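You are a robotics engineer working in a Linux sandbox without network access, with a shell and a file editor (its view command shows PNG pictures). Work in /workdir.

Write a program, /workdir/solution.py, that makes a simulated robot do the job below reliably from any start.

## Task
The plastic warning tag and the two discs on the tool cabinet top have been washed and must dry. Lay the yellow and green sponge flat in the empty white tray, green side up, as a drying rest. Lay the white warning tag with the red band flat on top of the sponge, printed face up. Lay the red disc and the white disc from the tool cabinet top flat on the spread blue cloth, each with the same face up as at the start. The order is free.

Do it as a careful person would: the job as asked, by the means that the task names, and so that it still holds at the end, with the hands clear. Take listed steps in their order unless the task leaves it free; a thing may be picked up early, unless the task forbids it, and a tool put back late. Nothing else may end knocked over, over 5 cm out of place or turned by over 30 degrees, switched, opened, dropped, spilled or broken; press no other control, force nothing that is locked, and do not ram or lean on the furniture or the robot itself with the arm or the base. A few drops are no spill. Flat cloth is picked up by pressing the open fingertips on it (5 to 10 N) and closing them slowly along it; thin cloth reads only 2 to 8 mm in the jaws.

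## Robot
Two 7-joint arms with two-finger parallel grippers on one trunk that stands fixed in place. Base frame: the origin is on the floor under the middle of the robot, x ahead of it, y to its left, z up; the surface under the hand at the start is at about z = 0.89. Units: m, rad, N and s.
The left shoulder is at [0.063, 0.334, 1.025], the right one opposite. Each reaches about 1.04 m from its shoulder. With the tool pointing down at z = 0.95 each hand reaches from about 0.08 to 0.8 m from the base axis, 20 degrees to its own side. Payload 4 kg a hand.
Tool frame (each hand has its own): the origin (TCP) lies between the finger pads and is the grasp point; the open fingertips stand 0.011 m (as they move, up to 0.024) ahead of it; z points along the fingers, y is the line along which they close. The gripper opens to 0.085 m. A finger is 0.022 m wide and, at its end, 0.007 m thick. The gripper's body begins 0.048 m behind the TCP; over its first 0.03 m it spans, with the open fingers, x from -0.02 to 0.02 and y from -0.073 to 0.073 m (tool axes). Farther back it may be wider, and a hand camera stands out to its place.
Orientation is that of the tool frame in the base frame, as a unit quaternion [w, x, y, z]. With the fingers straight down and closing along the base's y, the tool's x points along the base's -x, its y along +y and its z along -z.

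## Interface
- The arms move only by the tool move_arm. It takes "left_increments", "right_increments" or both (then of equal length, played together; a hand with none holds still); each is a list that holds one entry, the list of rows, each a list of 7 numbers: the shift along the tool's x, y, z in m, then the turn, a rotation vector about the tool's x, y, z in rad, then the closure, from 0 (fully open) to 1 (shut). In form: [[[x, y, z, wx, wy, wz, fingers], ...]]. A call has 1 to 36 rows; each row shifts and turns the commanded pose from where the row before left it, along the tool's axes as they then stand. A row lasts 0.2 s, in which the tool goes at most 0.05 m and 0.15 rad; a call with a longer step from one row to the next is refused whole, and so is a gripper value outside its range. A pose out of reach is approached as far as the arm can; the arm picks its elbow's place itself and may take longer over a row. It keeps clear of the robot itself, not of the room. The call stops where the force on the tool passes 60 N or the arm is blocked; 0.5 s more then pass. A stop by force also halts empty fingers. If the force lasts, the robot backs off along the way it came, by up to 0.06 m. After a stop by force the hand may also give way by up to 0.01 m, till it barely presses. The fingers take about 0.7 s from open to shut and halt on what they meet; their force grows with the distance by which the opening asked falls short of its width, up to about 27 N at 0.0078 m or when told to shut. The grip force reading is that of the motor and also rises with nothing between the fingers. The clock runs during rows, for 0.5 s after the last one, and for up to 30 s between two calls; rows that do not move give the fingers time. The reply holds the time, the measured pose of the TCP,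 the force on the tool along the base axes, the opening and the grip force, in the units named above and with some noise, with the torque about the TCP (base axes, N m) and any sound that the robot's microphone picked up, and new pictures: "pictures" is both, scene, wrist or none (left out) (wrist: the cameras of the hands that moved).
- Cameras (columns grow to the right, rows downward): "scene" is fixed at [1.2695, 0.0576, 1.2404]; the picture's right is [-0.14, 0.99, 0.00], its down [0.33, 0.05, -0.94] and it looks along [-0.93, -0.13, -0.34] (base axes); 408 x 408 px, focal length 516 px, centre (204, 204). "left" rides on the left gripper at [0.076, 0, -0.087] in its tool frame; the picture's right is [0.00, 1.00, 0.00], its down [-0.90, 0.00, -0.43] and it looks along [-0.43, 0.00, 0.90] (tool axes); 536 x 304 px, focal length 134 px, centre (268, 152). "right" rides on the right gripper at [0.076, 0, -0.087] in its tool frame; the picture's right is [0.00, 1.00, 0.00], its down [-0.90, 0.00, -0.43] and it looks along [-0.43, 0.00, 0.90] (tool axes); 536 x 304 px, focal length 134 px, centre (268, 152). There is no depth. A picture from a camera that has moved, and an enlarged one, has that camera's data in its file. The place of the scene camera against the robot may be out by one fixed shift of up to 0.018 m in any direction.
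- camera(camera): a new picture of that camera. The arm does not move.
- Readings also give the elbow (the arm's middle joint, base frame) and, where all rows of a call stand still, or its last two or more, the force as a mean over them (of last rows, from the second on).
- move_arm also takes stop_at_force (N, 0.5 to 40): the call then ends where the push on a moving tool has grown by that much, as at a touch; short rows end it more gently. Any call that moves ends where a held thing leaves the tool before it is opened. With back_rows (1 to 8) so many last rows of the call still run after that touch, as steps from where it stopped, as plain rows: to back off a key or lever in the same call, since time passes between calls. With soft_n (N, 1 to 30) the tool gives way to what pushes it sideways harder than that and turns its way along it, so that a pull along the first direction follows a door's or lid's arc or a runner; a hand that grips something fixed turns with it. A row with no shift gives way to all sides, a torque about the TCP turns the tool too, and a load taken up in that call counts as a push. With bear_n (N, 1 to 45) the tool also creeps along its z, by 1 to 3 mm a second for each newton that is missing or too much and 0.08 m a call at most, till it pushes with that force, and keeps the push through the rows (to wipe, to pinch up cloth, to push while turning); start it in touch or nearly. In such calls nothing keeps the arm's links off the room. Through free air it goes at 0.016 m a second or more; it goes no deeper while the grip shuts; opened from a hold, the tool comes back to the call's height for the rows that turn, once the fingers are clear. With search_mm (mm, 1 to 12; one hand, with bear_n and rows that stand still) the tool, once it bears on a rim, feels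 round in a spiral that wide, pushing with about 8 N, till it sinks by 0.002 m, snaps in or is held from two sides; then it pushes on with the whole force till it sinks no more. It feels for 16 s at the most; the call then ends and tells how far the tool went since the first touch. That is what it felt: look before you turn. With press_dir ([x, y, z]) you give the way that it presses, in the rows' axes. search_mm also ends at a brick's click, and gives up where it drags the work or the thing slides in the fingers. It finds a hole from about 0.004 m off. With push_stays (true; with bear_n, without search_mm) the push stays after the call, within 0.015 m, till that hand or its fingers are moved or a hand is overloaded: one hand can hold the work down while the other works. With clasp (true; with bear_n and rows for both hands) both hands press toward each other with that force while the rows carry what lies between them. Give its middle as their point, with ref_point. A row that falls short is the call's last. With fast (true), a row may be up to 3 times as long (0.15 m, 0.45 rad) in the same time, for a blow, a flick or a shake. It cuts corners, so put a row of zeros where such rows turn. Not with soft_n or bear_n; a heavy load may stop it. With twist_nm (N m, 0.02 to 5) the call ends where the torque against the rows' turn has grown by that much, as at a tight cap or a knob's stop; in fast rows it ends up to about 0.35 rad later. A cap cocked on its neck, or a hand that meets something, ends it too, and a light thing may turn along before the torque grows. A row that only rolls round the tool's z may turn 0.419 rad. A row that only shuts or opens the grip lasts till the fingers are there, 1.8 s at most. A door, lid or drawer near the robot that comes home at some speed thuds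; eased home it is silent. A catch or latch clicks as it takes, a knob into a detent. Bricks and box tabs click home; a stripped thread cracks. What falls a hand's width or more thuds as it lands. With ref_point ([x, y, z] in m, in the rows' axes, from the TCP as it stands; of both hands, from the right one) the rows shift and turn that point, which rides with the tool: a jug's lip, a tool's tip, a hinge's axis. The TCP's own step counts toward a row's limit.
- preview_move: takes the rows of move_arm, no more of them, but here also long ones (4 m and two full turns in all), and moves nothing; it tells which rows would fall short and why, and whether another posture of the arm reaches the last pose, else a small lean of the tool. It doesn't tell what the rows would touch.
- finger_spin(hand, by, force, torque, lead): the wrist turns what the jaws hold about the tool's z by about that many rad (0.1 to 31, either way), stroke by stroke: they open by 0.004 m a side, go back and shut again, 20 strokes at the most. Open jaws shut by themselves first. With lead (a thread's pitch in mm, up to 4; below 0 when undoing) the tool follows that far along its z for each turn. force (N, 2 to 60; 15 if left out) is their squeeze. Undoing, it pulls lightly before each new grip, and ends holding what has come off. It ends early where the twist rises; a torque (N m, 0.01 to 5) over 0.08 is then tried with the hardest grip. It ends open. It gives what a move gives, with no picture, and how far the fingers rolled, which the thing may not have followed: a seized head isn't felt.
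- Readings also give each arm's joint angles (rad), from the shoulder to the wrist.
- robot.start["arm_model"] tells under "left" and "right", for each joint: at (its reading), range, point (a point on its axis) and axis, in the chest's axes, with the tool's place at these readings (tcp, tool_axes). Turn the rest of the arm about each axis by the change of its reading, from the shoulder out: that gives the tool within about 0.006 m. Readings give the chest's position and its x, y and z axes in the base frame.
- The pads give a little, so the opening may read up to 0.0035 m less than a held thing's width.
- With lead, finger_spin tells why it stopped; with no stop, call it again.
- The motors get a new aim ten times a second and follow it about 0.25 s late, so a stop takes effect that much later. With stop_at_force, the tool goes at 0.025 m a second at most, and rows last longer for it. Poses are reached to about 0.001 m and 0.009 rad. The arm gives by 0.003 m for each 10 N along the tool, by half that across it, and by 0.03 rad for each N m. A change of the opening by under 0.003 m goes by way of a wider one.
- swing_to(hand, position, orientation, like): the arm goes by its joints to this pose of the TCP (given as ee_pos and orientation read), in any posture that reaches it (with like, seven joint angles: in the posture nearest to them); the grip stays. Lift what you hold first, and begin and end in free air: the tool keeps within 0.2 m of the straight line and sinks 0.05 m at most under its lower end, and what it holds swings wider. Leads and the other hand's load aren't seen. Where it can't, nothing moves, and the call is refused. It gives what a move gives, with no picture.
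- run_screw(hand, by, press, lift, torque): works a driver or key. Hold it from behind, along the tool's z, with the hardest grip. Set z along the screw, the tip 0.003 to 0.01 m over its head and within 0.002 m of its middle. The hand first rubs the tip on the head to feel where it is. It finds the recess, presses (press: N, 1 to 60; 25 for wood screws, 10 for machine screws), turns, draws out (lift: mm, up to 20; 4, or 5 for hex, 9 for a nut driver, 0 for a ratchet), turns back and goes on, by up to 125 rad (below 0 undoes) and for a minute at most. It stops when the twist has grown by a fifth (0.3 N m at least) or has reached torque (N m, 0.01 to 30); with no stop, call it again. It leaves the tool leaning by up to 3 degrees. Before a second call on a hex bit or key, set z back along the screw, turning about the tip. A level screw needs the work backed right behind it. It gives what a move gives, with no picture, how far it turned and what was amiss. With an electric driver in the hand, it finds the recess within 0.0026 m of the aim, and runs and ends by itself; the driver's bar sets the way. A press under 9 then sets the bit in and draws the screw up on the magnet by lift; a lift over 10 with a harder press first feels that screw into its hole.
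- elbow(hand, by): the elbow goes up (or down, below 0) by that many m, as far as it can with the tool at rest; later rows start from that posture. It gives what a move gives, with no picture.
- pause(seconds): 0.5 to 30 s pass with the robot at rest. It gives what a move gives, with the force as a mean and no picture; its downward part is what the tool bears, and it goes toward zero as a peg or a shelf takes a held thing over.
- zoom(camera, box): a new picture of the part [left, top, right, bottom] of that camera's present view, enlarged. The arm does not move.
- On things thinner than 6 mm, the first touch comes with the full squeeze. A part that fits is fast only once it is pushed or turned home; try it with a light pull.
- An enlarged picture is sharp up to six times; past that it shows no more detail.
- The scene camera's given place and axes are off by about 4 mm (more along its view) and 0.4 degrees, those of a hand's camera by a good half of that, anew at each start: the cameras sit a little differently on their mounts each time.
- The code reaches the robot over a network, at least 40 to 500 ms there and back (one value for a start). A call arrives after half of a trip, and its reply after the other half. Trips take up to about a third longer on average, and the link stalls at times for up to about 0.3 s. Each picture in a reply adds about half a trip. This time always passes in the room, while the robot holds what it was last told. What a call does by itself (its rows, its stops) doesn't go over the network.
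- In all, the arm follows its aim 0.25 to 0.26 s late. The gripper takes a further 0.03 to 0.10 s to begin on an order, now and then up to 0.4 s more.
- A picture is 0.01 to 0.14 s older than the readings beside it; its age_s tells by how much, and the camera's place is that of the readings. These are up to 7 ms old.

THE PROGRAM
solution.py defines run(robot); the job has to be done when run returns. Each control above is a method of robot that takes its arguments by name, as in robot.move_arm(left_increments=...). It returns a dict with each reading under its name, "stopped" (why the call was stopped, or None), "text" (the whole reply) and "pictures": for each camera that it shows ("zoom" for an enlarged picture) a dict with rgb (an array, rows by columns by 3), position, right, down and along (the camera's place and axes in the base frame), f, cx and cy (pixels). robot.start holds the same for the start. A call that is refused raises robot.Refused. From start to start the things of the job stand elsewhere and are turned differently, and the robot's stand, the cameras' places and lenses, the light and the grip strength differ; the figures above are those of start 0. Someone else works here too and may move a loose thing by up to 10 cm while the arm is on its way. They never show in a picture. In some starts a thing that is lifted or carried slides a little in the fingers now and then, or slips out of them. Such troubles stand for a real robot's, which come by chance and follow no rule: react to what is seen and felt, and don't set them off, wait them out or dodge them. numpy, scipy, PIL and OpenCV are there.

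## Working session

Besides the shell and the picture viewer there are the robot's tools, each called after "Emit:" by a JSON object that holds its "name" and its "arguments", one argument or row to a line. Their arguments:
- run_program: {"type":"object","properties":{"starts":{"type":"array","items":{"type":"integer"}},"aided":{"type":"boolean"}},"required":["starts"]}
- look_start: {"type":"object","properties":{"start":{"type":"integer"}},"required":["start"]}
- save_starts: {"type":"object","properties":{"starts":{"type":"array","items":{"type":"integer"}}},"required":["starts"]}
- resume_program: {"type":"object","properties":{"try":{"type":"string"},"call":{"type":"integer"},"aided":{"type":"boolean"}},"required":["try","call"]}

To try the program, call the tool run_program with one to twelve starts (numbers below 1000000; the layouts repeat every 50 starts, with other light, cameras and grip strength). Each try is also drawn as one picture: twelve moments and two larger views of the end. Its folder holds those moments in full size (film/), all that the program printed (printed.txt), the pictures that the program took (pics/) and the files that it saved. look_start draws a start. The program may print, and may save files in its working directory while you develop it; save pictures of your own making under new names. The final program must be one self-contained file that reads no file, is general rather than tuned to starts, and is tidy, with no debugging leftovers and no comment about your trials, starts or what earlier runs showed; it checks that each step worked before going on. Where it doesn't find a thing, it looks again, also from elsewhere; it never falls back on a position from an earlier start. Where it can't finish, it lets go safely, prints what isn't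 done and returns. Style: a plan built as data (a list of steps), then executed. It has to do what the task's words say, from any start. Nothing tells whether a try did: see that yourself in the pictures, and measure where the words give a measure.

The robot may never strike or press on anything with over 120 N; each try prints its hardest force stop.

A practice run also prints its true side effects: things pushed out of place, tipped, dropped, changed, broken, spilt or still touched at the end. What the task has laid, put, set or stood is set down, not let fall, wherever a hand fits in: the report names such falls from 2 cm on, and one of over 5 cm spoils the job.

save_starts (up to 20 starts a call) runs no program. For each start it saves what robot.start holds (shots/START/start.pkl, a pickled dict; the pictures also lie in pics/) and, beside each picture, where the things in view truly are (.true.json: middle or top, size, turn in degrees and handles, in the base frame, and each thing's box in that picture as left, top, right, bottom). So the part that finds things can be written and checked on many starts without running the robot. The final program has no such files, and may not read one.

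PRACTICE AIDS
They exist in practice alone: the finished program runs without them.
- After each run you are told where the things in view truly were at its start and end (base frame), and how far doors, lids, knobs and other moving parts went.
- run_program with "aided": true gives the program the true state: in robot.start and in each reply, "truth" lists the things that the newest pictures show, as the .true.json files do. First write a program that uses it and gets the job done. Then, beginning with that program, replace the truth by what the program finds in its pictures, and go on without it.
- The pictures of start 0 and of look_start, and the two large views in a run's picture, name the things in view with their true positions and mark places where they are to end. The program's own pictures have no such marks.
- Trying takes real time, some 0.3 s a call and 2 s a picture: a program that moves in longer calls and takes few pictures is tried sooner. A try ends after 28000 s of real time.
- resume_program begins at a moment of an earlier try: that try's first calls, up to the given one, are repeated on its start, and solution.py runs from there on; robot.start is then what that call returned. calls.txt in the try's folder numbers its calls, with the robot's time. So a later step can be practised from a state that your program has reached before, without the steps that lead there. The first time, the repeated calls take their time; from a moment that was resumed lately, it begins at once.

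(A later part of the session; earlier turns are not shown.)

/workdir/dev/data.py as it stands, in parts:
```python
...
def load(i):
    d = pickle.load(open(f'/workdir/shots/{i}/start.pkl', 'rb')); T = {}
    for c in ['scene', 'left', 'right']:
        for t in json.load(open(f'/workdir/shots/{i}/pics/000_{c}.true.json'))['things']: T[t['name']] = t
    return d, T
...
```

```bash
            s+=f' | {st.thing[:3]} NONE'
            if st.thing=='sponge': job.things['sponge']=replace(th,base=job.things['tray'].base+[0,0,.003],yaw=job.things['tray'].yaw)
            continue
        h=g.hand; o=job.hands[h is job.hands[0]]; o.pose=o.unwound([.33,o.sign*.38,HIGH,o.sign*np.pi/2,0])
        p=g.pose(th,st.grip,st.grip.held); L=Load.between(th,p); c,q=job.best_spot(st,h,L,p)
        r1=h.route(h.pose,h.above(g.pose(th,st.grip,st.grip.wide)),.085,job.boxes()+[o.box()])
        tg=job.things[st.onto]
        r2=h.route(h.above(p,.014),h.above(q,tg.top-tg.surface+.01),st.grip.tight,job.boxes(st.thing)+[o.box()],L)
        cp=h.strain(p[None],st.grip.wide,job.boxes(st.thing))[0]
        s+=f" | {st.thing[:3]} {h.side[0]} {np.degrees(g.lean):3.0f} {g.shift*1e3:3.0f} c{cp:.1f}/{c:.1f} r{'X' if r1 is None else len(r1)}{'X' if r2 is None else len(r2)} z{0 if r2 is None else (max(L.at(x).base[2] for x in r2)-TOP)*1e3:2.0f}"
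        job.things[st.thing]=L.at(q); h.pose=h.above(q)
    print(s,f'{time.time()-t0:.1f}s')
E
python3 dev/offplan.py
```

```text
 0 | red r  -7   0 c0.0/0.2 r13 z41 | whi r -14   0 c0.0/0.4 r11 z14 | spo r   0   0 c0.0/0.1 r12 z40 | tag NONE 3.4s
 1 | red r   0   0 c0.0/0.1 r11 z14 | whi r  -7   0 c0.0/0.4 r11 z14 | spo r   0   0 c0.0/0.1 r12 z40 | tag l -17   0 c0.0/0.2 r12 z45 2.2s
 2 | red l   0   0 c0.0/0.6 r11 z14 | whi l  -7   0 c0.0/0.5 r12 z14 | spo l   0   0 c0.2/0.2 r12 z40 | tag l -17   0 c0.0/0.2 r12 z45 1.9s
 3 | red r   0   0 c0.0/0.1 r11 z14 | whi r -14   0 c0.0/0.4 r11 z14 | spo r   0   0 c0.0/0.1 r12 z40 | tag l  17   0 c0.0/0.2 r22 z45 2.2s
 4 | red r   0   0 c0.0/0.1 r11 z14 | whi l  -7   0 c0.0/0.6 r21 z14 | spo l   0   0 c0.0/0.1 r12 z40 | tag l  17   0 c0.0/0.2 r12 z45 2.4s
 5 | red l  -7   0 c0.0/0.4 r11 z14 | whi l -14   0 c0.0/0.5 r11 z14 | spo l   0   0 c0.0/0.2 r12 z40 | tag l  17   0 c0.0/0.2 r12 z45 1.7s
 6 | red r   0   0 c0.0/0.1 r11 z14 | whi r -14   0 c0.0/0.4 r11 z14 | spo l   0   0 c0.0/0.3 r22 z40 | tag l -17   0 c0.0/0.2 r12 z45 2.2s
 7 | red r   0   0 c0.0/0.1 r11 z14 | whi r   0   0 c0.0/0.4 r11 z14 | spo l   0   0 c0.0/0.2 r12 z40 | tag l -17   0 c0.1/0.2 r12 z45 2.2s
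 8 | red r   0   0 c0.0/0.1 r11 z14 | whi r -20   0 c0.0/0.4 r11 z14 | spo l   0   0 c0.0/0.2 r22 z40 | tag l -17   0 c0.0/0.2 r12 z45 2.2s
 9 | red r   0   0 c0.0/0.1 r11 z14 | whi r -14   0 c0.0/0.4 r11 z14 | spo l   0   0 c0.0/0.2 r22 z40 | tag l  17   0 c0.0/0.2 r12 z45 2.2s
10 | red r   0   0 c0.0/0.1 r11 z14 | whi r  -7   0 c0.0/0.4 r11 z14 | spo l  -9   0 c0.0/0.3 r22 z40 | tag l -17   0 c0.0/0.2 r12 z45 2.1s
11 | red r   0   0 c0.0/0.2 r11 z14 | whi r -20   0 c0.0/0.4 r11 z14 | spo l   0   0 c0.0/0.1 r22 z40 | tag l  17   0 c0.0/0.2 r12 z45 2.0s
12 | red r   0   0 c0.0/0.1 r11 z14 | whi r  -7   0 c0.0/0.4 r11 z14 | spo l   0   0 c0.0/0.1 r22 z40 | tag l -17   0 c0.0/0.1 r12 z45 2.2s
13 | red r   0   0 c0.0/0.1 r11 z14 | whi l -14   0 c0.0/0.5 r21 z14 | spo l   0   0 c0.0/0.2 r12 z40 | tag r -17   0 c0.0/0.2 r12 z45 2.0s
14 | red r   0   0 c0.0/0.1 r11 z14 | whi r  -7   0 c0.0/0.4 r11 z14 | spo l -18   0 c0.0/0.2 r22 z40 | tag l  17   0 c0.0/0.2 r12 z45 2.4s
15 | red r   0   0 c0.0/0.1 r11 z14 | whi r  -7   0 c0.0/0.4 r11 z14 | spo l   0   0 c0.0/0.2 r12 z40 | tag l -17   0 c0.0/0.1 r12 z45 2.2s
16 | red r   0   0 c0.0/0.1 r11 z14 | whi r -14   0 c0.0/0.4 r11 z14 | spo l   0  12 c0.3/0.1 r22 z40 | tag l -17   0 c0.0/0.2 r12 z45 2.5s
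17 | red r   0   0 c0.0/0.1 r11 z14 | whi l -14   0 c0.0/0.6 r11 z14 | spo l   0   0 c0.0/0.1 r12 z40 | tag l  17   0 c0.0/0.2 r12 z45 2.1s
18 | red r   0   0 c0.0/0.1 r11 z14 | whi r  -7   0 c0.0/0.4 r11 z14 | spo l  -9   0 c0.0/0.2 r22 z40 | tag l -17   0 c0.0/0.2 r12 z45 2.3s
19 | red r   0   0 c0.0/0.1 r11 z14 | whi r -14   0 c0.0/0.4 r11 z14 | spo r   0   0 c0.0/0.1 r12 z40 | tag l  17   0 c0.0/0.2 r12 z45 2.1s
20 | red r  -7   0 c0.0/0.2 r11 z14 | whi r -14   0 c0.0/0.4 r11 z14 | spo l   0   0 c0.0/0.2 r22 z40 | tag l -17   0 c0.0/0.2 r12 z45 2.5s
21 | red r   0   0 c0.0/0.1 r11 z14 | whi l  -7   0 c0.0/0.5 r21 z14 | spo l   0   0 c0.0/0.2 r12 z40 | tag l -17   0 c0.0/0.2 r12 z45 2.2s
22 | red r  -7   0 c0.0/0.2 r11 z14 | whi l  -7   0 c0.0/0.5 r21 z14 | spo l   0   0 c0.0/0.2 r12 z40 | tag l -17   0 c0.0/0.2 r12 z45 2.0s
23 | red r   0   0 c0.0/0.1 r11 z14 | whi r -14   0 c0.0/0.5 r11 z14 | spo l   0   0 c0.0/0.2 r22 z40 | tag l -17   0 c0.0/0.2 r12 z45 2.5s
24 | red r   0   0 c0.0/0.1 r11 z14 | whi r -20   0 c0.0/0.4 r11 z14 | spo l   0   0 c0.0/0.1 r22 z40 | tag l -17   0 c0.0/0.1 r12 z45 2.0s
25 | red r   0   0 c0.0/0.1 r11 z14 | whi l  -7   0 c0.0/0.5 r21 z14 | spo l   0   0 c0.0/0.2 r12 z40 | tag l -17   0 c0.0/0.2 r12 z45 1.8s
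26 | red r -14   0 c0.0/0.2 r11 z14 | whi r  -7   0 c0.0/0.4 r11 z14 | spo l   0   0 c0.0/0.2 r12 z40 | tag l -17   0 c0.0/0.1 r12 z45 2.3s
27 | red r   0   0 c0.0/0.1 r11 z14 | whi r -14   0 c0.0/0.4 r11 z14 | spo l   0   0 c0.0/0.2 r22 z40 | tag l -17   0 c0.0/0.2 r12 z45 2.3s
28 | red r   0   0 c0.0/0.1 r11 z14 | whi r  -7   0 c0.0/0.4 r11 z14 | spo l   0   0 c0.0/0.2 r22 z40 | tag l -17   0 c0.0/0.3 r12 z45 2.4s
29 | red r   0   0 c0.0/0.1 r11 z14 | whi r -20   0 c0.0/0.4 r11 z14 | spo NONE | tag l -17   0 c0.0/0.2 r22 z45 1.6s
30 | red r   0   0 c0.0/0.1 r11 z14 | whi l  -7   0 c0.0/0.6 r21 z14 | spo l   0   0 c0.0/0.2 r12 z40 | tag l  17   0 c0.0/0.2 r12 z45 2.2s
31 | red r   0   0 c0.0/0.2 r11 z14 | whi r -14   0 c0.0/0.4 r11 z14 | spo l   0   0 c0.0/0.2 r12 z40 | tag l  17   0 c0.0/0.1 r12 z45 2.1s
32 | red l   0   0 c0.0/0.1 r11 z14 | whi l   0   0 c0.0/0.4 r11 z14 | spo r -18   0 c0.0/2.6 r12 z40 | tag r -20   0 c0.0/1.4 r12 z45 1.8s
33 | red r   0   0 c0.0/0.1 r11 z14 | whi r  -7   0 c0.0/0.4 r11 z14 | spo r   0   0 c0.0/0.1 r12 z40 | tag l -17   0 c0.0/0.2 r12 z45 1.9s
34 | red r   0   0 c0.0/0.1 r11 z14 | whi l  -7   0 c0.0/0.6 r21 z14 | spo l   0   0 c0.0/0.2 r12 z40 | tag l -17   0 c0.0/0.1 r12 z45 2.3s
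35 | red r   0   0 c0.0/0.1 r11 z14 | whi r -14   0 c0.0/0.4 r11 z14 | spo l   0   0 c0.0/0.1 r22 z40 | tag l -17   0 c0.0/0.2 r12 z45 2.4s
36 | red r   0   0 c0.0/0.1 r11 z14 | whi r -14   0 c0.0/0.4 r11 z14 | spo l   0   0 c0.0/0.2 r22 z40 | tag l  17   0 c0.0/0.2 r12 z45 2.4s
37 | red r   0   0 c0.0/0.1 r11 z14 | whi r -14   0 c0.0/0.4 r11 z14 | spo l   0   0 c0.0/0.2 r22 z40 | tag r -17   0 c0.0/0.2 r12 z45 2.6s
38 | red r   0   0 c0.0/0.1 r11 z14 | whi l  -7   0 c0.0/0.6 r21 z14 | spo l   0   0 c0.0/0.1 r12 z40 | tag l  17   0 c0.0/0.2 r12 z45 2.5s
39 | red r   0   0 c0.0/0.1 r11 z14 | whi l   0   0 c0.0/0.6 r21 z14 | spo l   0  12 c0.0/0.1 r12 z40 | tag l -17   0 c0.0/0.2 r12 z45 2.9s
```

Emit:
{"name": "run_program", "arguments": {
  "starts": [1,32,38],
  "aided": true
}}

```text
start 1: the program ran to its end; ended at 147 s after 83 calls; force stops 0; side effects: none; picture: runs/010_start1/film.png
truly, at the start (base frame, m): sponge middle [0.463, 0.068, 0.906]; white stock tray top [0.378, -0.171, 0.893], turned 86.0 degrees; warning tag middle [0.683, 0.122, 0.891], turned 26.0 degrees; red disc middle [0.588, -0.034, 0.892], turned -28.0 degrees; microfibre cloth middle [0.624, -0.268, 0.893]; white disc middle [0.653, 0.038, 0.892], turned -86.0 degrees; spray bottle trigger middle [0.369, 0.219, 1.07], turned to -0.0 degrees (shut 0.0, open 20.0); spray bottle middle [0.38, 0.19, 1.002], turned -70.0 degrees; stock tray middle [0.378, -0.171, 0.905], turned 86.0 degrees; top tool cabinet drawer middle [0.653, -0.08, 0.776], slid to 0.0 (shut 0.0, open 0.415)
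truly, at the end (base frame, m): sponge middle [0.38, -0.172, 0.91]; white stock tray top [0.378, -0.171, 0.893], turned 86.0 degrees; warning tag middle [0.384, -0.173, 0.927], turned -3.0 degrees; red disc middle [0.623, -0.269, 0.898], turned -26.0 degrees; microfibre cloth middle [0.624, -0.268, 0.893]; white disc middle [0.627, -0.188, 0.898], turned -89.0 degrees; spray bottle trigger middle [0.369, 0.219, 1.07], turned to -0.0 degrees (shut 0.0, open 20.0); spray bottle middle [0.38, 0.19, 1.002], turned -70.0 degrees; stock tray middle [0.378, -0.171, 0.905], turned 86.0 degrees
truly, parts that move: spray bottle trigger turns from 0 (shut) to 20 (open) degrees: -0 at the start, -0 to -0 on the way, -0 at the end; top tool cabinet drawer slides from 0 (shut) to 415 (open) mm: 0 at the start, 0 to 0 on the way, 0 at the end; second tool cabinet drawer slides from 0 (shut) to 415 (open) mm: 0 at the start, 0 to 0 on the way, 0 at the end; third tool cabinet drawer slides from 0 (shut) to 415 (open) mm: 0 at the start, 0 to 0 on the way, 0 at the end
done: the red disc flat on the cloth
done: the white disc flat on the cloth
done: the sponge flat in the tray, green side up
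done: the tag flat on the sponge, printed face up

start 32: the program ran to its end; ended at 212 s after 122 calls; force stops 0; side effects: none; picture: runs/010_start32/film.png
truly, at the start (base frame, m): sponge middle [0.626, -0.187, 0.906]; white stock tray top [0.79, 0.03, 0.893], turned -90.0 degrees; warning tag middle [0.506, -0.214, 0.891], turned -28.0 degrees; red disc middle [0.595, -0.061, 0.892], turned -91.0 degrees; microfibre cloth middle [0.577, 0.218, 0.893]; white disc middle [0.445, 0.016, 0.892], turned -179.0 degrees
truly, at the end (base frame, m): sponge middle [0.625, -0.185, 0.906]; white stock tray top [0.79, 0.03, 0.893], turned -90.0 degrees; warning tag middle [0.625, -0.183, 0.923], turned -1.0 degrees; red disc middle [0.578, 0.219, 0.898], turned -92.0 degrees; microfibre cloth middle [0.577, 0.218, 0.893]; white disc middle [0.575, 0.138, 0.898], turned 177.0 degrees; spray bottle trigger middle [0.83, -0.269, 1.07], turned to -0.0 degrees (shut 0.0, open 20.0); spray bottle middle [0.82, -0.24, 1.002], turned 110.0 degrees; stock tray middle [0.79, 0.03, 0.905], turned -90.0 degrees
truly, parts that move: top tool cabinet drawer slides from 0 (shut) to 415 (open) mm: 0 at the start, 0 to 0 on the way, 0 at the end; spray bottle trigger turns from 0 (shut) to 20 (open) degrees: -0 at the start, -0 to -0 on the way, -0 at the end; emergency stop button slides from 0 (shut) to 8 (open) mm: 0 at the start, 0 to 0 on the way, 0 at the end
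sponge: no place within reach on the tray
sponge: no place within reach on the tray
sponge: no place within reach on the tray
sponge: the left hand fell short of its aim
done: the red disc flat on the cloth
done: the white disc flat on the cloth
NOT done: the sponge flat in the tray, green side up
done: the tag flat on the sponge, printed face up

start 38: the program ran to its end; ended at 136 s after 78 calls; force stops 0; side effects: none; picture: runs/010_start38/film.png
truly, at the start (base frame, m): sponge middle [0.511, 0.208, 0.906]; white stock tray top [0.41, -0.03, 0.893], turned 90.0 degrees; warning tag middle [0.638, 0.23, 0.891], turned 177.0 degrees; red disc middle [0.602, -0.023, 0.892], turned 67.0 degrees; microfibre cloth middle [0.624, -0.218, 0.893]; white disc middle [0.695, 0.106, 0.892], turned 83.0 degrees; spray bottle trigger middle [0.369, 0.269, 1.07], turned to -0.0 degrees (shut 0.0, open 20.0); spray bottle middle [0.38, 0.24, 1.002], turned -70.0 degrees; stock tray middle [0.41, -0.03, 0.905], turned 90.0 degrees; top tool cabinet drawer middle [0.653, -0.03, 0.776], slid to 0.0 (shut 0.0, open 0.415)
truly, at the end (base frame, m): sponge middle [0.411, -0.03, 0.91]; white stock tray top [0.41, -0.03, 0.893], turned 90.0 degrees; warning tag middle [0.411, -0.03, 0.927], turned 179.0 degrees; red disc middle [0.624, -0.217, 0.898], turned 65.0 degrees; microfibre cloth middle [0.624, -0.218, 0.893]; white disc middle [0.547, -0.135, 0.898], turned 79.0 degrees; spray bottle trigger middle [0.369, 0.269, 1.07], turned to -0.0 degrees (shut 0.0, open 20.0); spray bottle middle [0.38, 0.24, 1.002], turned -70.0 degrees; stock tray middle [0.41, -0.03, 0.905], turned 90.0 degrees
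truly, parts that move: spray bottle trigger turns from 0 (shut) to 20 (open) degrees: -0 at the start, -0 to -0 on the way, -0 at the end; top tool cabinet drawer slides from 0 (shut) to 415 (open) mm: 0 at the start, 0 to 0 on the way, 0 at the end
done: the red disc flat on the cloth
done: the white disc flat on the cloth
done: the sponge flat in the tray, green side up
done: the tag flat on the sponge, printed face up
```

```bash
cd /workdir && cut -c1-210 runs/010_start38/log.txt | sed 's/  */ /g'; ls -la runs/010_start38
```

```text
 1 t= 1.8 <module><_run_code l n= 6 [ 0.466 0.279 1.189 -0. 0.002] e [-1 0 -1 -2 2] roll 0 F [ 0.6 -0.7 0.1] w 0.0851 g 0.1 el [ 21 72 -10] q7 2.79 
 2 t= 3.8 <module><_run_code r n= 6 [ 0.443 -0.124 1.19 6.285 0. ] e [0 0 0 2 0] roll 0 F [ 0.8 -0.2 0.5] w 0.085 g 0.0 el [ 31 -40 -4] q7 2.49 
 3 t= 7.0 travel<survey l n=13 [ 0.5 0.2 1.19 1.574 -0.004] e [ 0 0 0 3 -4] roll 1 F [ 0.2 -1. -0.5] w 0.0851 g 0.0 el [20 45 -5] q7 1.14 
 4 t= 10.3 travel<survey r n=13 [ 0.5 -0.199 1.19 4.714 -0. ] e [0 1 0 1 0] roll -3 F [-0.5 -0.2 -0.3] w 0.085 g 0.1 el [ 9 -20 1] q7 1.22 
 7 t= 14.5 travel<park l n= 9 [ 0.33 0.381 1.189 1.571 -0.001] e [ 0 1 -1 0 -1] roll -1 F [ 0. -0.9 0.5] w 0.0851 g 0.0 el [-2 -9 0] q7 1.80 
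 8 t= 17.2 travel<approach r n=10 [ 0.602 -0.022 0.969 4.715 0.003] e [ 0 1 -1 3 3] roll -0 F [0.3 0.4 0.5] w 0.0564 g 0.1 el [ 14 -27 0] q7 0.98 
 10 t= 20.5 approach r n=12 [ 0.602 -0.022 0.922 4.715 0. ] e [ 0 1 -1 3 0] roll 0 F [ 0.4 -0.5 0. ] w 0.0564 g 0.1 el [ 19 -29 -2] q7 0.96 
 12 t= 21.6 pick r n= 1 [ 0.601 -0.022 0.923 4.715 0. ] e [-1 1 0 3 0] roll 3 F [-0. -0.1 0.2] w 0.0564 g 0.1 el [ 19 -29 -3] q7 0.96 
 13 t= 25.4 touch<pick r n=21 [ 0.602 -0.022 0.91 4.715 0. ] e [0 1 8 3 0] roll 0 F [-0.3 -0.4 -0.5] w 0.0564 g 0.3 el [ 20 -27 -3] q7 0.96 stopped in row 16 (right hand): the force on the tool c
 14 t= 26.5 pick r n= 2 [ 0.602 -0.022 0.91 4.715 0. ] e [0 1 1 3 0] roll 0 F [0.5 0.2 2.6] w 0.0564 g 0.5 el [ 20 -27 -3] q7 0.96 
 15 t= 28.2 pick<<module> r n= 3 [ 0.602 -0.022 0.912 4.715 0. ] e [0 1 2 3 0] roll 0 F [-0.1 0.5 3.7] w 0.0399 g 31.5 el [ 17 -28 1] q7 0.96 
 16 t= 29.5 pick r n= 3 [ 0.602 -0.022 0.912 4.715 0. ] e [0 1 2 3 0] roll 0 F [-0.2 -0.3 3.9] w 0.0399 g 31.5 el [ 17 -28 1] q7 0.96 
 17 t= 30.9 pick r n= 4 [ 0.602 -0.023 0.925 4.715 0. ] e [0 0 1 3 0] roll 0 F [-0.6 -0.3 0.6] w 0.0399 g 31.6 el [ 17 -28 -1] q7 0.97 
 18 t= 34.1 travel<carry r n=12 [ 0.624 -0.216 0.927 4.693 -0. ] e [0 1 1 6 0] roll 3 F [ 0.9 -0.5 -0.4] w 0.0399 g 31.0 el [ 11 -34 -2] q7 1.24 
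 20 t= 35.3 put r n= 1 [ 0.624 -0.216 0.925 4.664 -0.001] e [ 0 1 0 0 -1] roll 1 F [-0.3 0. -0.5] w 0.0399 g 31.7 el [ 10 -34 -6] q7 1.22 
 21 t= 38.3 touch<put r n=16 [ 0.624 -0.217 0.917 4.664 -0.001] e [ 0 1 8 0 -1] roll 1 F [ 0. -0.5 1.4] w 0.0399 g 31.3 el [ 9 -36 -1] q7 1.22 stopped in row 12 (right hand): the force on the 
 22 t= 39.7 put r n= 3 [ 0.624 -0.217 0.917 4.664 -0.001] e [ 0 1 0 0 -1] roll 1 F [-0. 0. 0.1] w 0.056 g 0.0 el [ 9 -36 -1] q7 1.22 
 23 t= 41.2 put r n= 4 [ 0.623 -0.216 0.977 4.664 -0.001] e [-1 1 0 0 -1] roll 1 F [0.2 0.2 0.9] w 0.056 g 0.1 el [ 7 -33 0] q7 1.23 
 25 t= 45.6 travel<park r n=13 [ 0.33 -0.379 1.189 4.712 0.003] e [ 0 1 -1 0 3] roll 0 F [-1.2 -0.2 0.3] w 0.056 g 0.1 el [ 0 3 -2] q7 1.77 
 26 t= 50.0 travel<approach l n=17 [ 0.696 0.105 0.97 1.834 -0.123] e [ 0 0 -1 1 -1] roll -4 F [ 0. 0.1 -0.2] w 0.0565 g 0.0 el [13 38 -4] q7 0.91 
 28 t= 53.2 approach l n=12 [ 0.696 0.106 0.923 1.834 -0.122] e [ 1 0 -1 1 0] roll -2 F [-0.9 -0.4 -1.1] w 0.0565 g 0.0 el [12 45 -6] q7 0.90 
 30 t= 54.3 pick l n= 1 [ 0.696 0.106 0.923 1.834 -0.123] e [ 1 0 -1 1 -1] roll -4 F [-0.2 0. -0. ] w 0.0565 g 0.1 el [13 39 -4] q7 0.90 
 31 t= 58.1 touch<pick l n=21 [ 0.696 0.106 0.911 1.834 -0.122] e [1 0 8 1 0] roll -2 F [-0.2 0.3 0.7] w 0.0565 g 0.2 el [14 40 -8] q7 0.90 stopped in row 16 (left hand): the force on the tool chan
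 32 t= 59.1 pick l n= 2 [ 0.696 0.106 0.911 1.834 -0.122] e [1 0 1 1 0] roll -2 F [ 0.6 -0.2 2.3] w 0.0565 g 0.6 el [13 43 -4] q7 0.90 
 33 t= 60.8 pick<<module> l n= 3 [ 0.696 0.105 0.914 1.834 -0.124] e [ 1 0 1 1 -2] roll -2 F [1. 0. 2.7] w 0.0396 g 31.2 el [14 45 -7] q7 0.90 
 34 t= 62.0 pick l n= 3 [ 0.696 0.105 0.914 1.834 -0.124] e [ 1 0 1 1 -2] roll -2 F [ 1. -0.8 3.5] w 0.0396 g 31.0 el [14 45 -7] q7 0.90 
 35 t= 63.5 pick l n= 4 [ 0.696 0.106 0.927 1.834 -0.122] e [1 1 1 1 0] roll -2 F [0.1 0.9 0.4] w 0.0396 g 30.9 el [14 41 -7] q7 0.91 
 36 t= 67.7 travel<carry l n=17 [ 0.547 -0.136 0.927 1.801 -0.12 ] e [ 0 0 0 -4 2] roll -3 F [0.6 0.1 0. ] w 0.0396 g 30.5 el [31 28 -3] q7 0.50 
 38 t= 68.8 put l n= 1 [ 0.547 -0.136 0.925 1.775 -0.121] e [1 1 0 3 1] roll -3 F [ 0.5 -0.6 -0.5] w 0.0396 g 30.9 el [30 33 -2] q7 0.52 
 39 t= 71.5 touch<put l n=16 [ 0.547 -0.137 0.918 1.775 -0.121] e [1 0 9 3 1] roll -3 F [-0.8 -0.6 2.3] w 0.0396 g 30.7 el [30 31 -1] q7 0.52 stopped in row 10 (left hand): the force on the tool cha
 40 t= 73.2 put l n= 3 [ 0.547 -0.137 0.918 1.775 -0.121] e [1 0 0 3 1] roll -3 F [-0.2 0.1 0.1] w 0.056 g 0.1 el [30 31 -1] q7 0.52 
 41 t= 74.6 put l n= 4 [ 0.546 -0.137 0.977 1.773 -0.121] e [ 0 0 -1 0 1] roll -3 F [ 0.6 0. -0.5] w 0.056 g 0.0 el [26 27 -3] q7 0.53 
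 43 t= 78.1 travel<approach l n=13 [ 0.511 0.21 0.971 3.398 -0.003] e [ 0 2 -1 4 -3] roll 4 F [0.1 0.1 0.9] w 0.0781 g 0.0 el [-1 -3 -2] q7 -0.49 
 45 t= 80.4 approach l n= 7 [ 0.512 0.209 0.944 3.396 -0.003] e [ 1 1 0 2 -3] roll 4 F [-0.1 0.5 0.2] w 0.0781 g 0.0 el [-3 -2 5] q7 -0.49 
 47 t= 81.5 pick l n= 1 [ 0.512 0.209 0.944 3.396 -0.003] e [ 1 1 0 2 -3] roll 4 F [ 0.1 0. -0.2] w 0.0781 g 0.1 el [-3 -2 5] q7 -0.49 
 48 t= 83.5 pick l n= 7 [ 0.512 0.208 0.919 3.394 -0.004] e [ 1 0 0 0 -4] roll 2 F [ 0.4 0.2 -0.3] w 0.0781 g 0.1 el [ 0 -2 3] q7 -0.49 
 49 t= 85.2 pick l n= 3 [ 0.512 0.208 0.921 3.394 -0.005] e [ 1 0 2 0 -5] roll 5 F [-0.2 -0. 2.8] w 0.0497 g 6.1 el [ 0 -4 1] q7 -0.49 
 50 t= 86.7 pick l n= 4 [ 0.512 0.208 0.933 3.394 -0.004] e [ 1 0 0 0 -4] roll 2 F [-0.4 0. -0.4] w 0.0497 g 5.0 el [-1 -3 3] q7 -0.49 
 51 t= 90.8 travel<carry l n=17 [ 0.411 -0.028 0.96 4.707 -0.003] e [ 1 1 0 -5 -3] roll -0 F [-0.1 0.3 0.6] w 0.0497 g 4.8 el [-22 -23 -1] q7 -2.23 
 53 t= 93.0 put l n= 7 [ 0.411 -0.029 0.934 4.707 -0.003] e [ 2 0 0 0 -3] roll -0 F [ 0.1 -0.2 0.4] w 0.0497 g 5.0 el [-23 -28 -2] q7 -2.22 
 54 t= 95.6 touch<put l n=16 [ 0.411 -0.029 0.927 4.707 -0.003] e [ 1 0 9 0 -3] roll -0 F [ 0.5 -0.1 1.1] w 0.0497 g 5.5 el [-24 -26 -3] q7 -2.22 stopped in row 10 (left hand): the force on the 
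 55 t= 97.1 put l n= 3 [ 0.411 -0.029 0.927 4.707 -0.003] e [ 1 0 0 0 -3] roll -0 F [-0. 0. 0.2] w 0.0775 g 0.1 el [-24 -26 -3] q7 -2.22 
 56 t= 98.5 put l n= 4 [ 0.41 -0.029 0.987 4.707 -0.003] e [ 0 -1 -1 0 -3] roll -0 F [-0.3 0.3 -0.6] w 0.0775 g 0.1 el [-20 -23 -2] q7 -2.24 
 58 t=101.9 travel<approach l n=11 [0.638 0.229 0.968 4.658 0.295] e [ 0 1 -1 -2 -1] roll 2 F [-0.7 0.4 0.1] w 0.0705 g 0.1 el [ 1 -28 0] q7 -1.37 
 60 t=105.4 approach l n=13 [0.639 0.228 0.919 4.658 0.295] e [ 1 0 1 -2 -1] roll 2 F [ 0.1 0.5 -0.4] w 0.0705 g 0.0 el [ -2 -29 1] q7 -1.32 
 62 t=106.4 pick l n= 1 [0.639 0.227 0.919 4.658 0.295] e [ 1 0 1 -2 -1] roll 2 F [-0.2 0. -0.1] w 0.0705 g 0.0 el [ -2 -29 1] q7 -1.32 
 63 t=109.9 touch<pick l n=18 [0.639 0.228 0.909 4.658 0.295] e [ 1 0 8 -2 -1] roll 2 F [ 0.2 -0.1 1.1] w 0.0705 g 0.4 el [ -4 -28 -1] q7 -1.32 stopped in row 14 (left hand): the force on the tool c
 64 t=110.9 pick l n= 2 [0.639 0.228 0.908 4.658 0.295] e [ 2 0 1 -2 -1] roll 2 F [-0.8 -0.9 2.9] w 0.0709 g 0.9 el [ 0 -28 1] q7 -1.31 
 65 t=112.6 pick<<module> l n= 3 [0.639 0.228 0.912 4.659 0.295] e [ 1 -1 2 -1 -1] roll -1 F [-3.4 0.1 4.1] w 0.0597 g 17.4 el [ -1 -28 -5] q7 -1.32 
 66 t=113.8 pick l n= 3 [0.639 0.228 0.912 4.659 0.295] e [ 1 -1 2 -1 -1] roll -1 F [-2.2 -0. 3.9] w 0.0597 g 17.2 el [ -1 -28 -5] q7 -1.32 
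 67 t=115.3 pick l n= 4 [0.639 0.228 0.924 4.659 0.295] e [ 1 0 0 -1 -1] roll -1 F [-0.6 -0.1 0.1] w 0.0597 g 17.5 el [ 1 -29 -1] q7 -1.33 
 68 t=120.5 travel<carry l n=22 [ 0.413 -0.032 0.957 4.697 0.295] e [ 1 0 -1 -4 -2] roll 2 F [ 0.1 0.2 -0.5] w 0.0597 g 17.0 el [-11 -14 -2] q7 -1.95 
 70 t=121.5 put l n= 1 [ 0.412 -0.032 0.955 4.697 0.295] e [ 1 1 -1 -6 -2] roll 2 F [ 0. -0.3 0.9] w 0.0597 g 17.1 el [-12 -17 0] q7 -1.95 
 71 t=124.0 touch<put l n=16 [ 0.411 -0.032 0.948 4.697 0.295] e [ 0 0 8 -6 -2] roll 2 F [ 0.3 -0.1 0.8] w 0.0597 g 17.0 el [-13 -17 0] q7 -1.94 stopped in row 9 (left hand): the force on the t
 72 t=125.4 put l n= 3 [ 0.411 -0.032 0.948 4.697 0.295] e [ 0 0 0 -6 -2] roll 2 F [0.1 0.4 0.1] w 0.0704 g 0.1 el [-13 -17 0] q7 -1.94 
 73 t=126.9 put l n= 4 [ 0.41 -0.032 1.007 4.697 0.295] e [-1 0 -1 -6 -2] roll 2 F [-1.1 0.9 -0.4] w 0.0704 g 0.0 el [-14 -15 -1] q7 -2.01 
 75 t=132.6 travel<survey l n=24 [0.501 0.2 1.19 1.568 0. ] e [ 1 0 0 -3 0] roll -3 F [-0.6 -0.2 0.1] w 0.0851 g 0.1 el [10 31 0] q7 1.20 
 76 t=135.0 travel<survey r n= 9 [ 0.5 -0.199 1.189 4.715 0.004] e [ 0 1 -1 3 4] roll -1 F [0.3 0.1 0.7] w 0.0847 g 0.0 el [ 13 -31 -5] q7 1.18 
total 10700
drwxr-xr-x  4 agent agent    4096 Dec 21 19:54 .
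drwxr-xr-x 14 agent agent    4096 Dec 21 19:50 ..
-rw-r--r--  1 agent agent    1451 Jan  1  1970 calls.txt
drwxr-xr-x  2 agent agent    4096 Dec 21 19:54 film
-rw-r--r--  1 agent agent 1074303 Jan  1  1970 film.png
-rw-r--r--  1 agent agent    9666 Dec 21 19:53 log.txt
drwxr-xr-x  2 agent agent    4096 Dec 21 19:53 pics
-rw-r--r--  1 agent agent     175 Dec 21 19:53 printed.txt
-rw-r--r--  1 agent agent 9803614 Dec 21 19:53 shots.pkl
-rw-r--r--  1 agent agent   34383 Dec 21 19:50 solution.py
```

View /workdir/runs/010_start32/film.png

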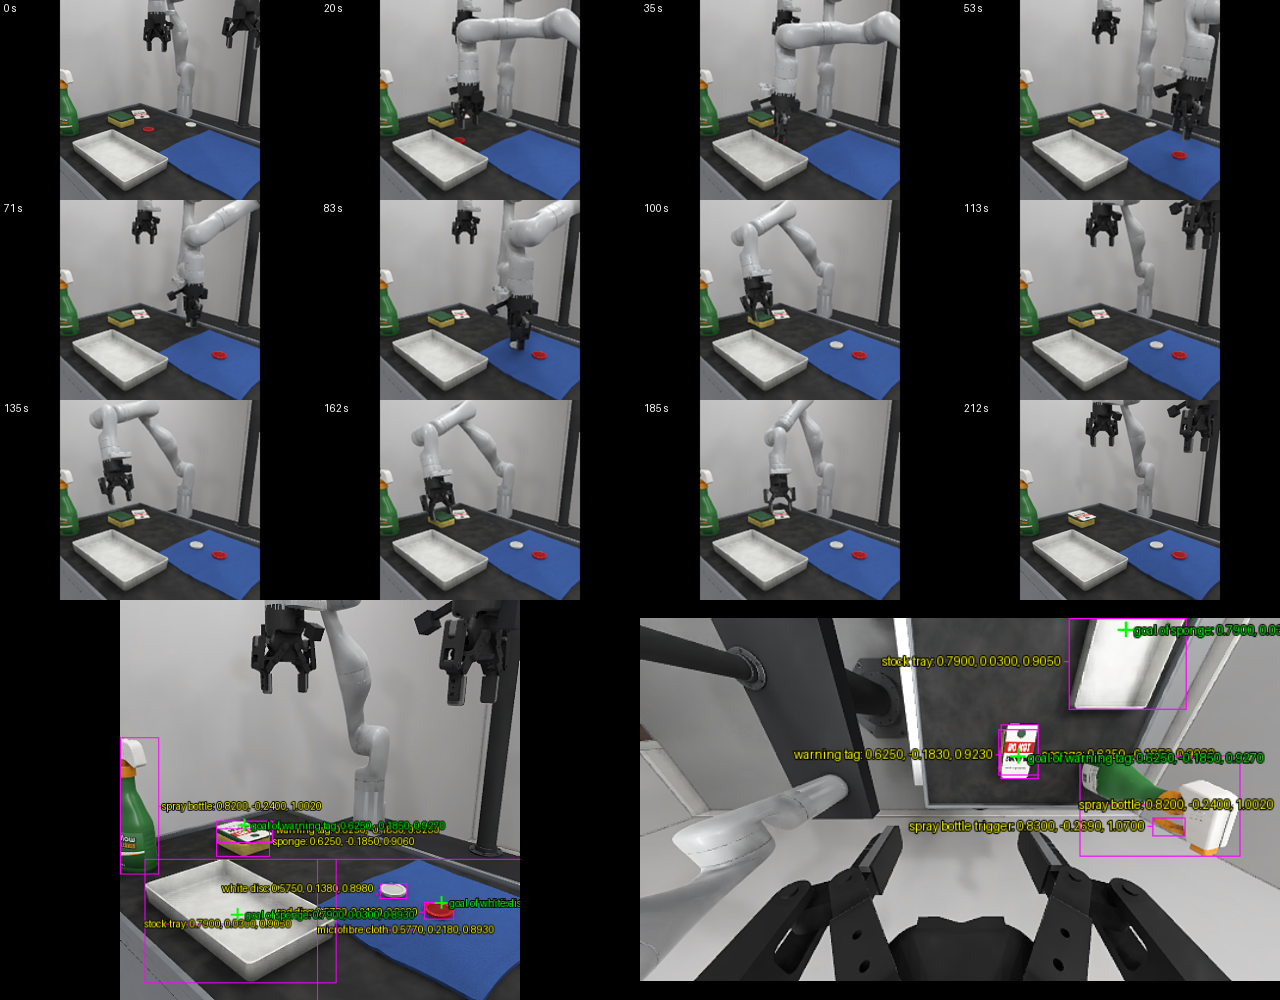

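```bash
cd /workdir && cat > dev/shots.py <<'E'
import sys,pickle,cv2,numpy as np
# usage: shots.py out cols scale run:idx[.pic] ...
out,cols,sc=sys.argv[1],int(sys.argv[2]),float(sys.argv[3]); ims=[]; C={}
for a in sys.argv[4:]:
    r,ks=a.split(':'); S=C.setdefault(r,pickle.load(open(f'/workdir/runs/{r}/shots.pkl','rb')))
    for k in ks.split(','):
        for p in S[int(k)]['pics']:
            im=np.zeros((304,536,3),np.uint8); g=p['rgb']
            if g.shape[0]!=304: g=cv2.resize(g,(304,304),interpolation=cv2.INTER_AREA)
            im[:,:g.shape[1]]=g; cv2.putText(im,f'{r[4:]} #{k}',(4,14),0,.5,(255,255,0)); ims.append(cv2.resize(im,None,fx=sc,fy=sc,interpolation=cv2.INTER_AREA))
while len(ims)%cols: ims.append(0*ims[0])
cv2.imwrite(out,np.vstack([np.hstack(ims[i:i+cols]) for i in range(0,len(ims),cols)])[...,::-1])
E
python3 dev/shots.py pics/s.png 3 1 010_start32:0 010_start38:0,1,2,3,4,9,10,11,12,13,14,15,16; grep -n "SHORT" -B3 -A2 runs/010_start32/log.txt | cut -c1-200 | sed 's/  */ /g'; sed -n '33,46p' runs/010_start32/log.txt | cut -c1-200 | sed 's/  */ /g'
```

```text
 44 t= 78.1 put l n= 1 [0.574 0.139 0.923 2.561 0.001] e [ 0 1 -1 1 1] roll 2 F [-0.3 0. -0.2] w 0.0403 g 20.1 el [-10 -34 -3] q7 0.36 
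 45 t= 80.9 touch<put l n=16 [0.575 0.139 0.917 2.561 0.001] e [1 0 9 1 1] roll 2 F [-0.2 -0.3 1.3] w 0.0403 g 20.4 el [-12 -32 -4] q7 0.36 stopped in row 10 (left hand): the force on the t
 46 t= 82.5 put l n= 3 [0.575 0.139 0.917 2.561 0.001] e [1 0 0 1 1] roll 2 F [ 0.2 -0. 0.2] w 0.0562 g 0.0 el [-12 -32 -4] q7 0.36 
 47 t= 84.1 put l n= 4 [ 0.574 0.139 0.978 2.564 -0.001] e [ 0 1 1 4 -1] roll 2 F [-0.1 0.5 1. ] w 0.0562 g 0.1 el [-11 -30 0] q7 0.34 
 49 t= 88.4 travel<park l n=13 [ 0.327 0.382 1.193 1.576 -0. ] e [-3 2 3 6 0] roll -3 F [-0.6 0.1 -0.9] w 0.0562 g 0.0 el [-4 17 -2] q7 1.72 
 50 t= 91.8 travel<approach r n=13 [ 0.625 -0.181 0.979 4.7 -0.317] e [-1 3 4 4 -3] roll 5 F [ 0.2 -0.5 -0.8] w 0.078 g 0.0 el [ 6 -59 -9] q7 1.37 
 52 t= 94.4 approach r n= 7 [ 0.626 -0.184 0.947 4.7 -0.317] e [ 0 0 1 4 -3] roll 5 F [ 0. -1. 0.1] w 0.078 g 0.2 el [ 8 -67 -9] q7 1.39 
 54 t= 95.8 pick r n= 1 [ 0.626 -0.184 0.947 4.7 -0.317] e [ 0 1 1 4 -3] roll 5 F [ 0.2 0.1 -0. ] w 0.078 g 0.1 el [ 8 -67 -8] q7 1.39 
 55 t= 98.0 pick r n= 7 [ 0.627 -0.183 0.924 4.7 -0.317] e [ 1 1 2 4 -3] roll 5 F [-0.2 0. 0.4] w 0.0784 g 0.1 el [ 7 -60 -8] q7 1.40 
 56 t= 99.8 pick r n= 3 [ 0.627 -0.183 0.926 4.7 -0.317] e [ 1 1 4 4 -3] roll 8 F [-0.2 -0.4 2.6] w 0.0493 g 5.5 el [ 6 -63 -7] q7 1.40 
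 57 t=101.4 pick r n= 4 [ 0.625 -0.184 0.939 4.7 -0.317] e [-1 1 3 4 -3] roll 8 F [ 0. -0.2 0.1] w 0.0494 g 4.1 el [ 6 -63 -7] q7 1.39 
 58 t=104.5 recover r n=36 [ 0.626 -0.182 0.928 4.697 -0.318] e [ 0 2 28 1 -4] roll 9 F [-0.6 -0.9 1.5] w 0.0493 g 5.1 el [ 9 -63 -10] q7 1.39 stopped in row 11 (right hand): the forc
 59 t=106.1 recover r n= 3 [ 0.626 -0.182 0.928 4.697 -0.318] e [ 0 2 0 1 -4] roll 9 F [ 0.2 -0. 0.4] w 0.0682 g 0.0 el [ 9 -63 -10] q7 1.39 
 60 t=107.7 recover r n= 4 [ 0.627 -0.18 0.993 4.697 -0.318] e [ 1 4 3 1 -4] roll 0 F [ 0.8 0. -0.1] w 0.0682 g 0.2 el [ 10 -58 -9] q7 1.36 
```

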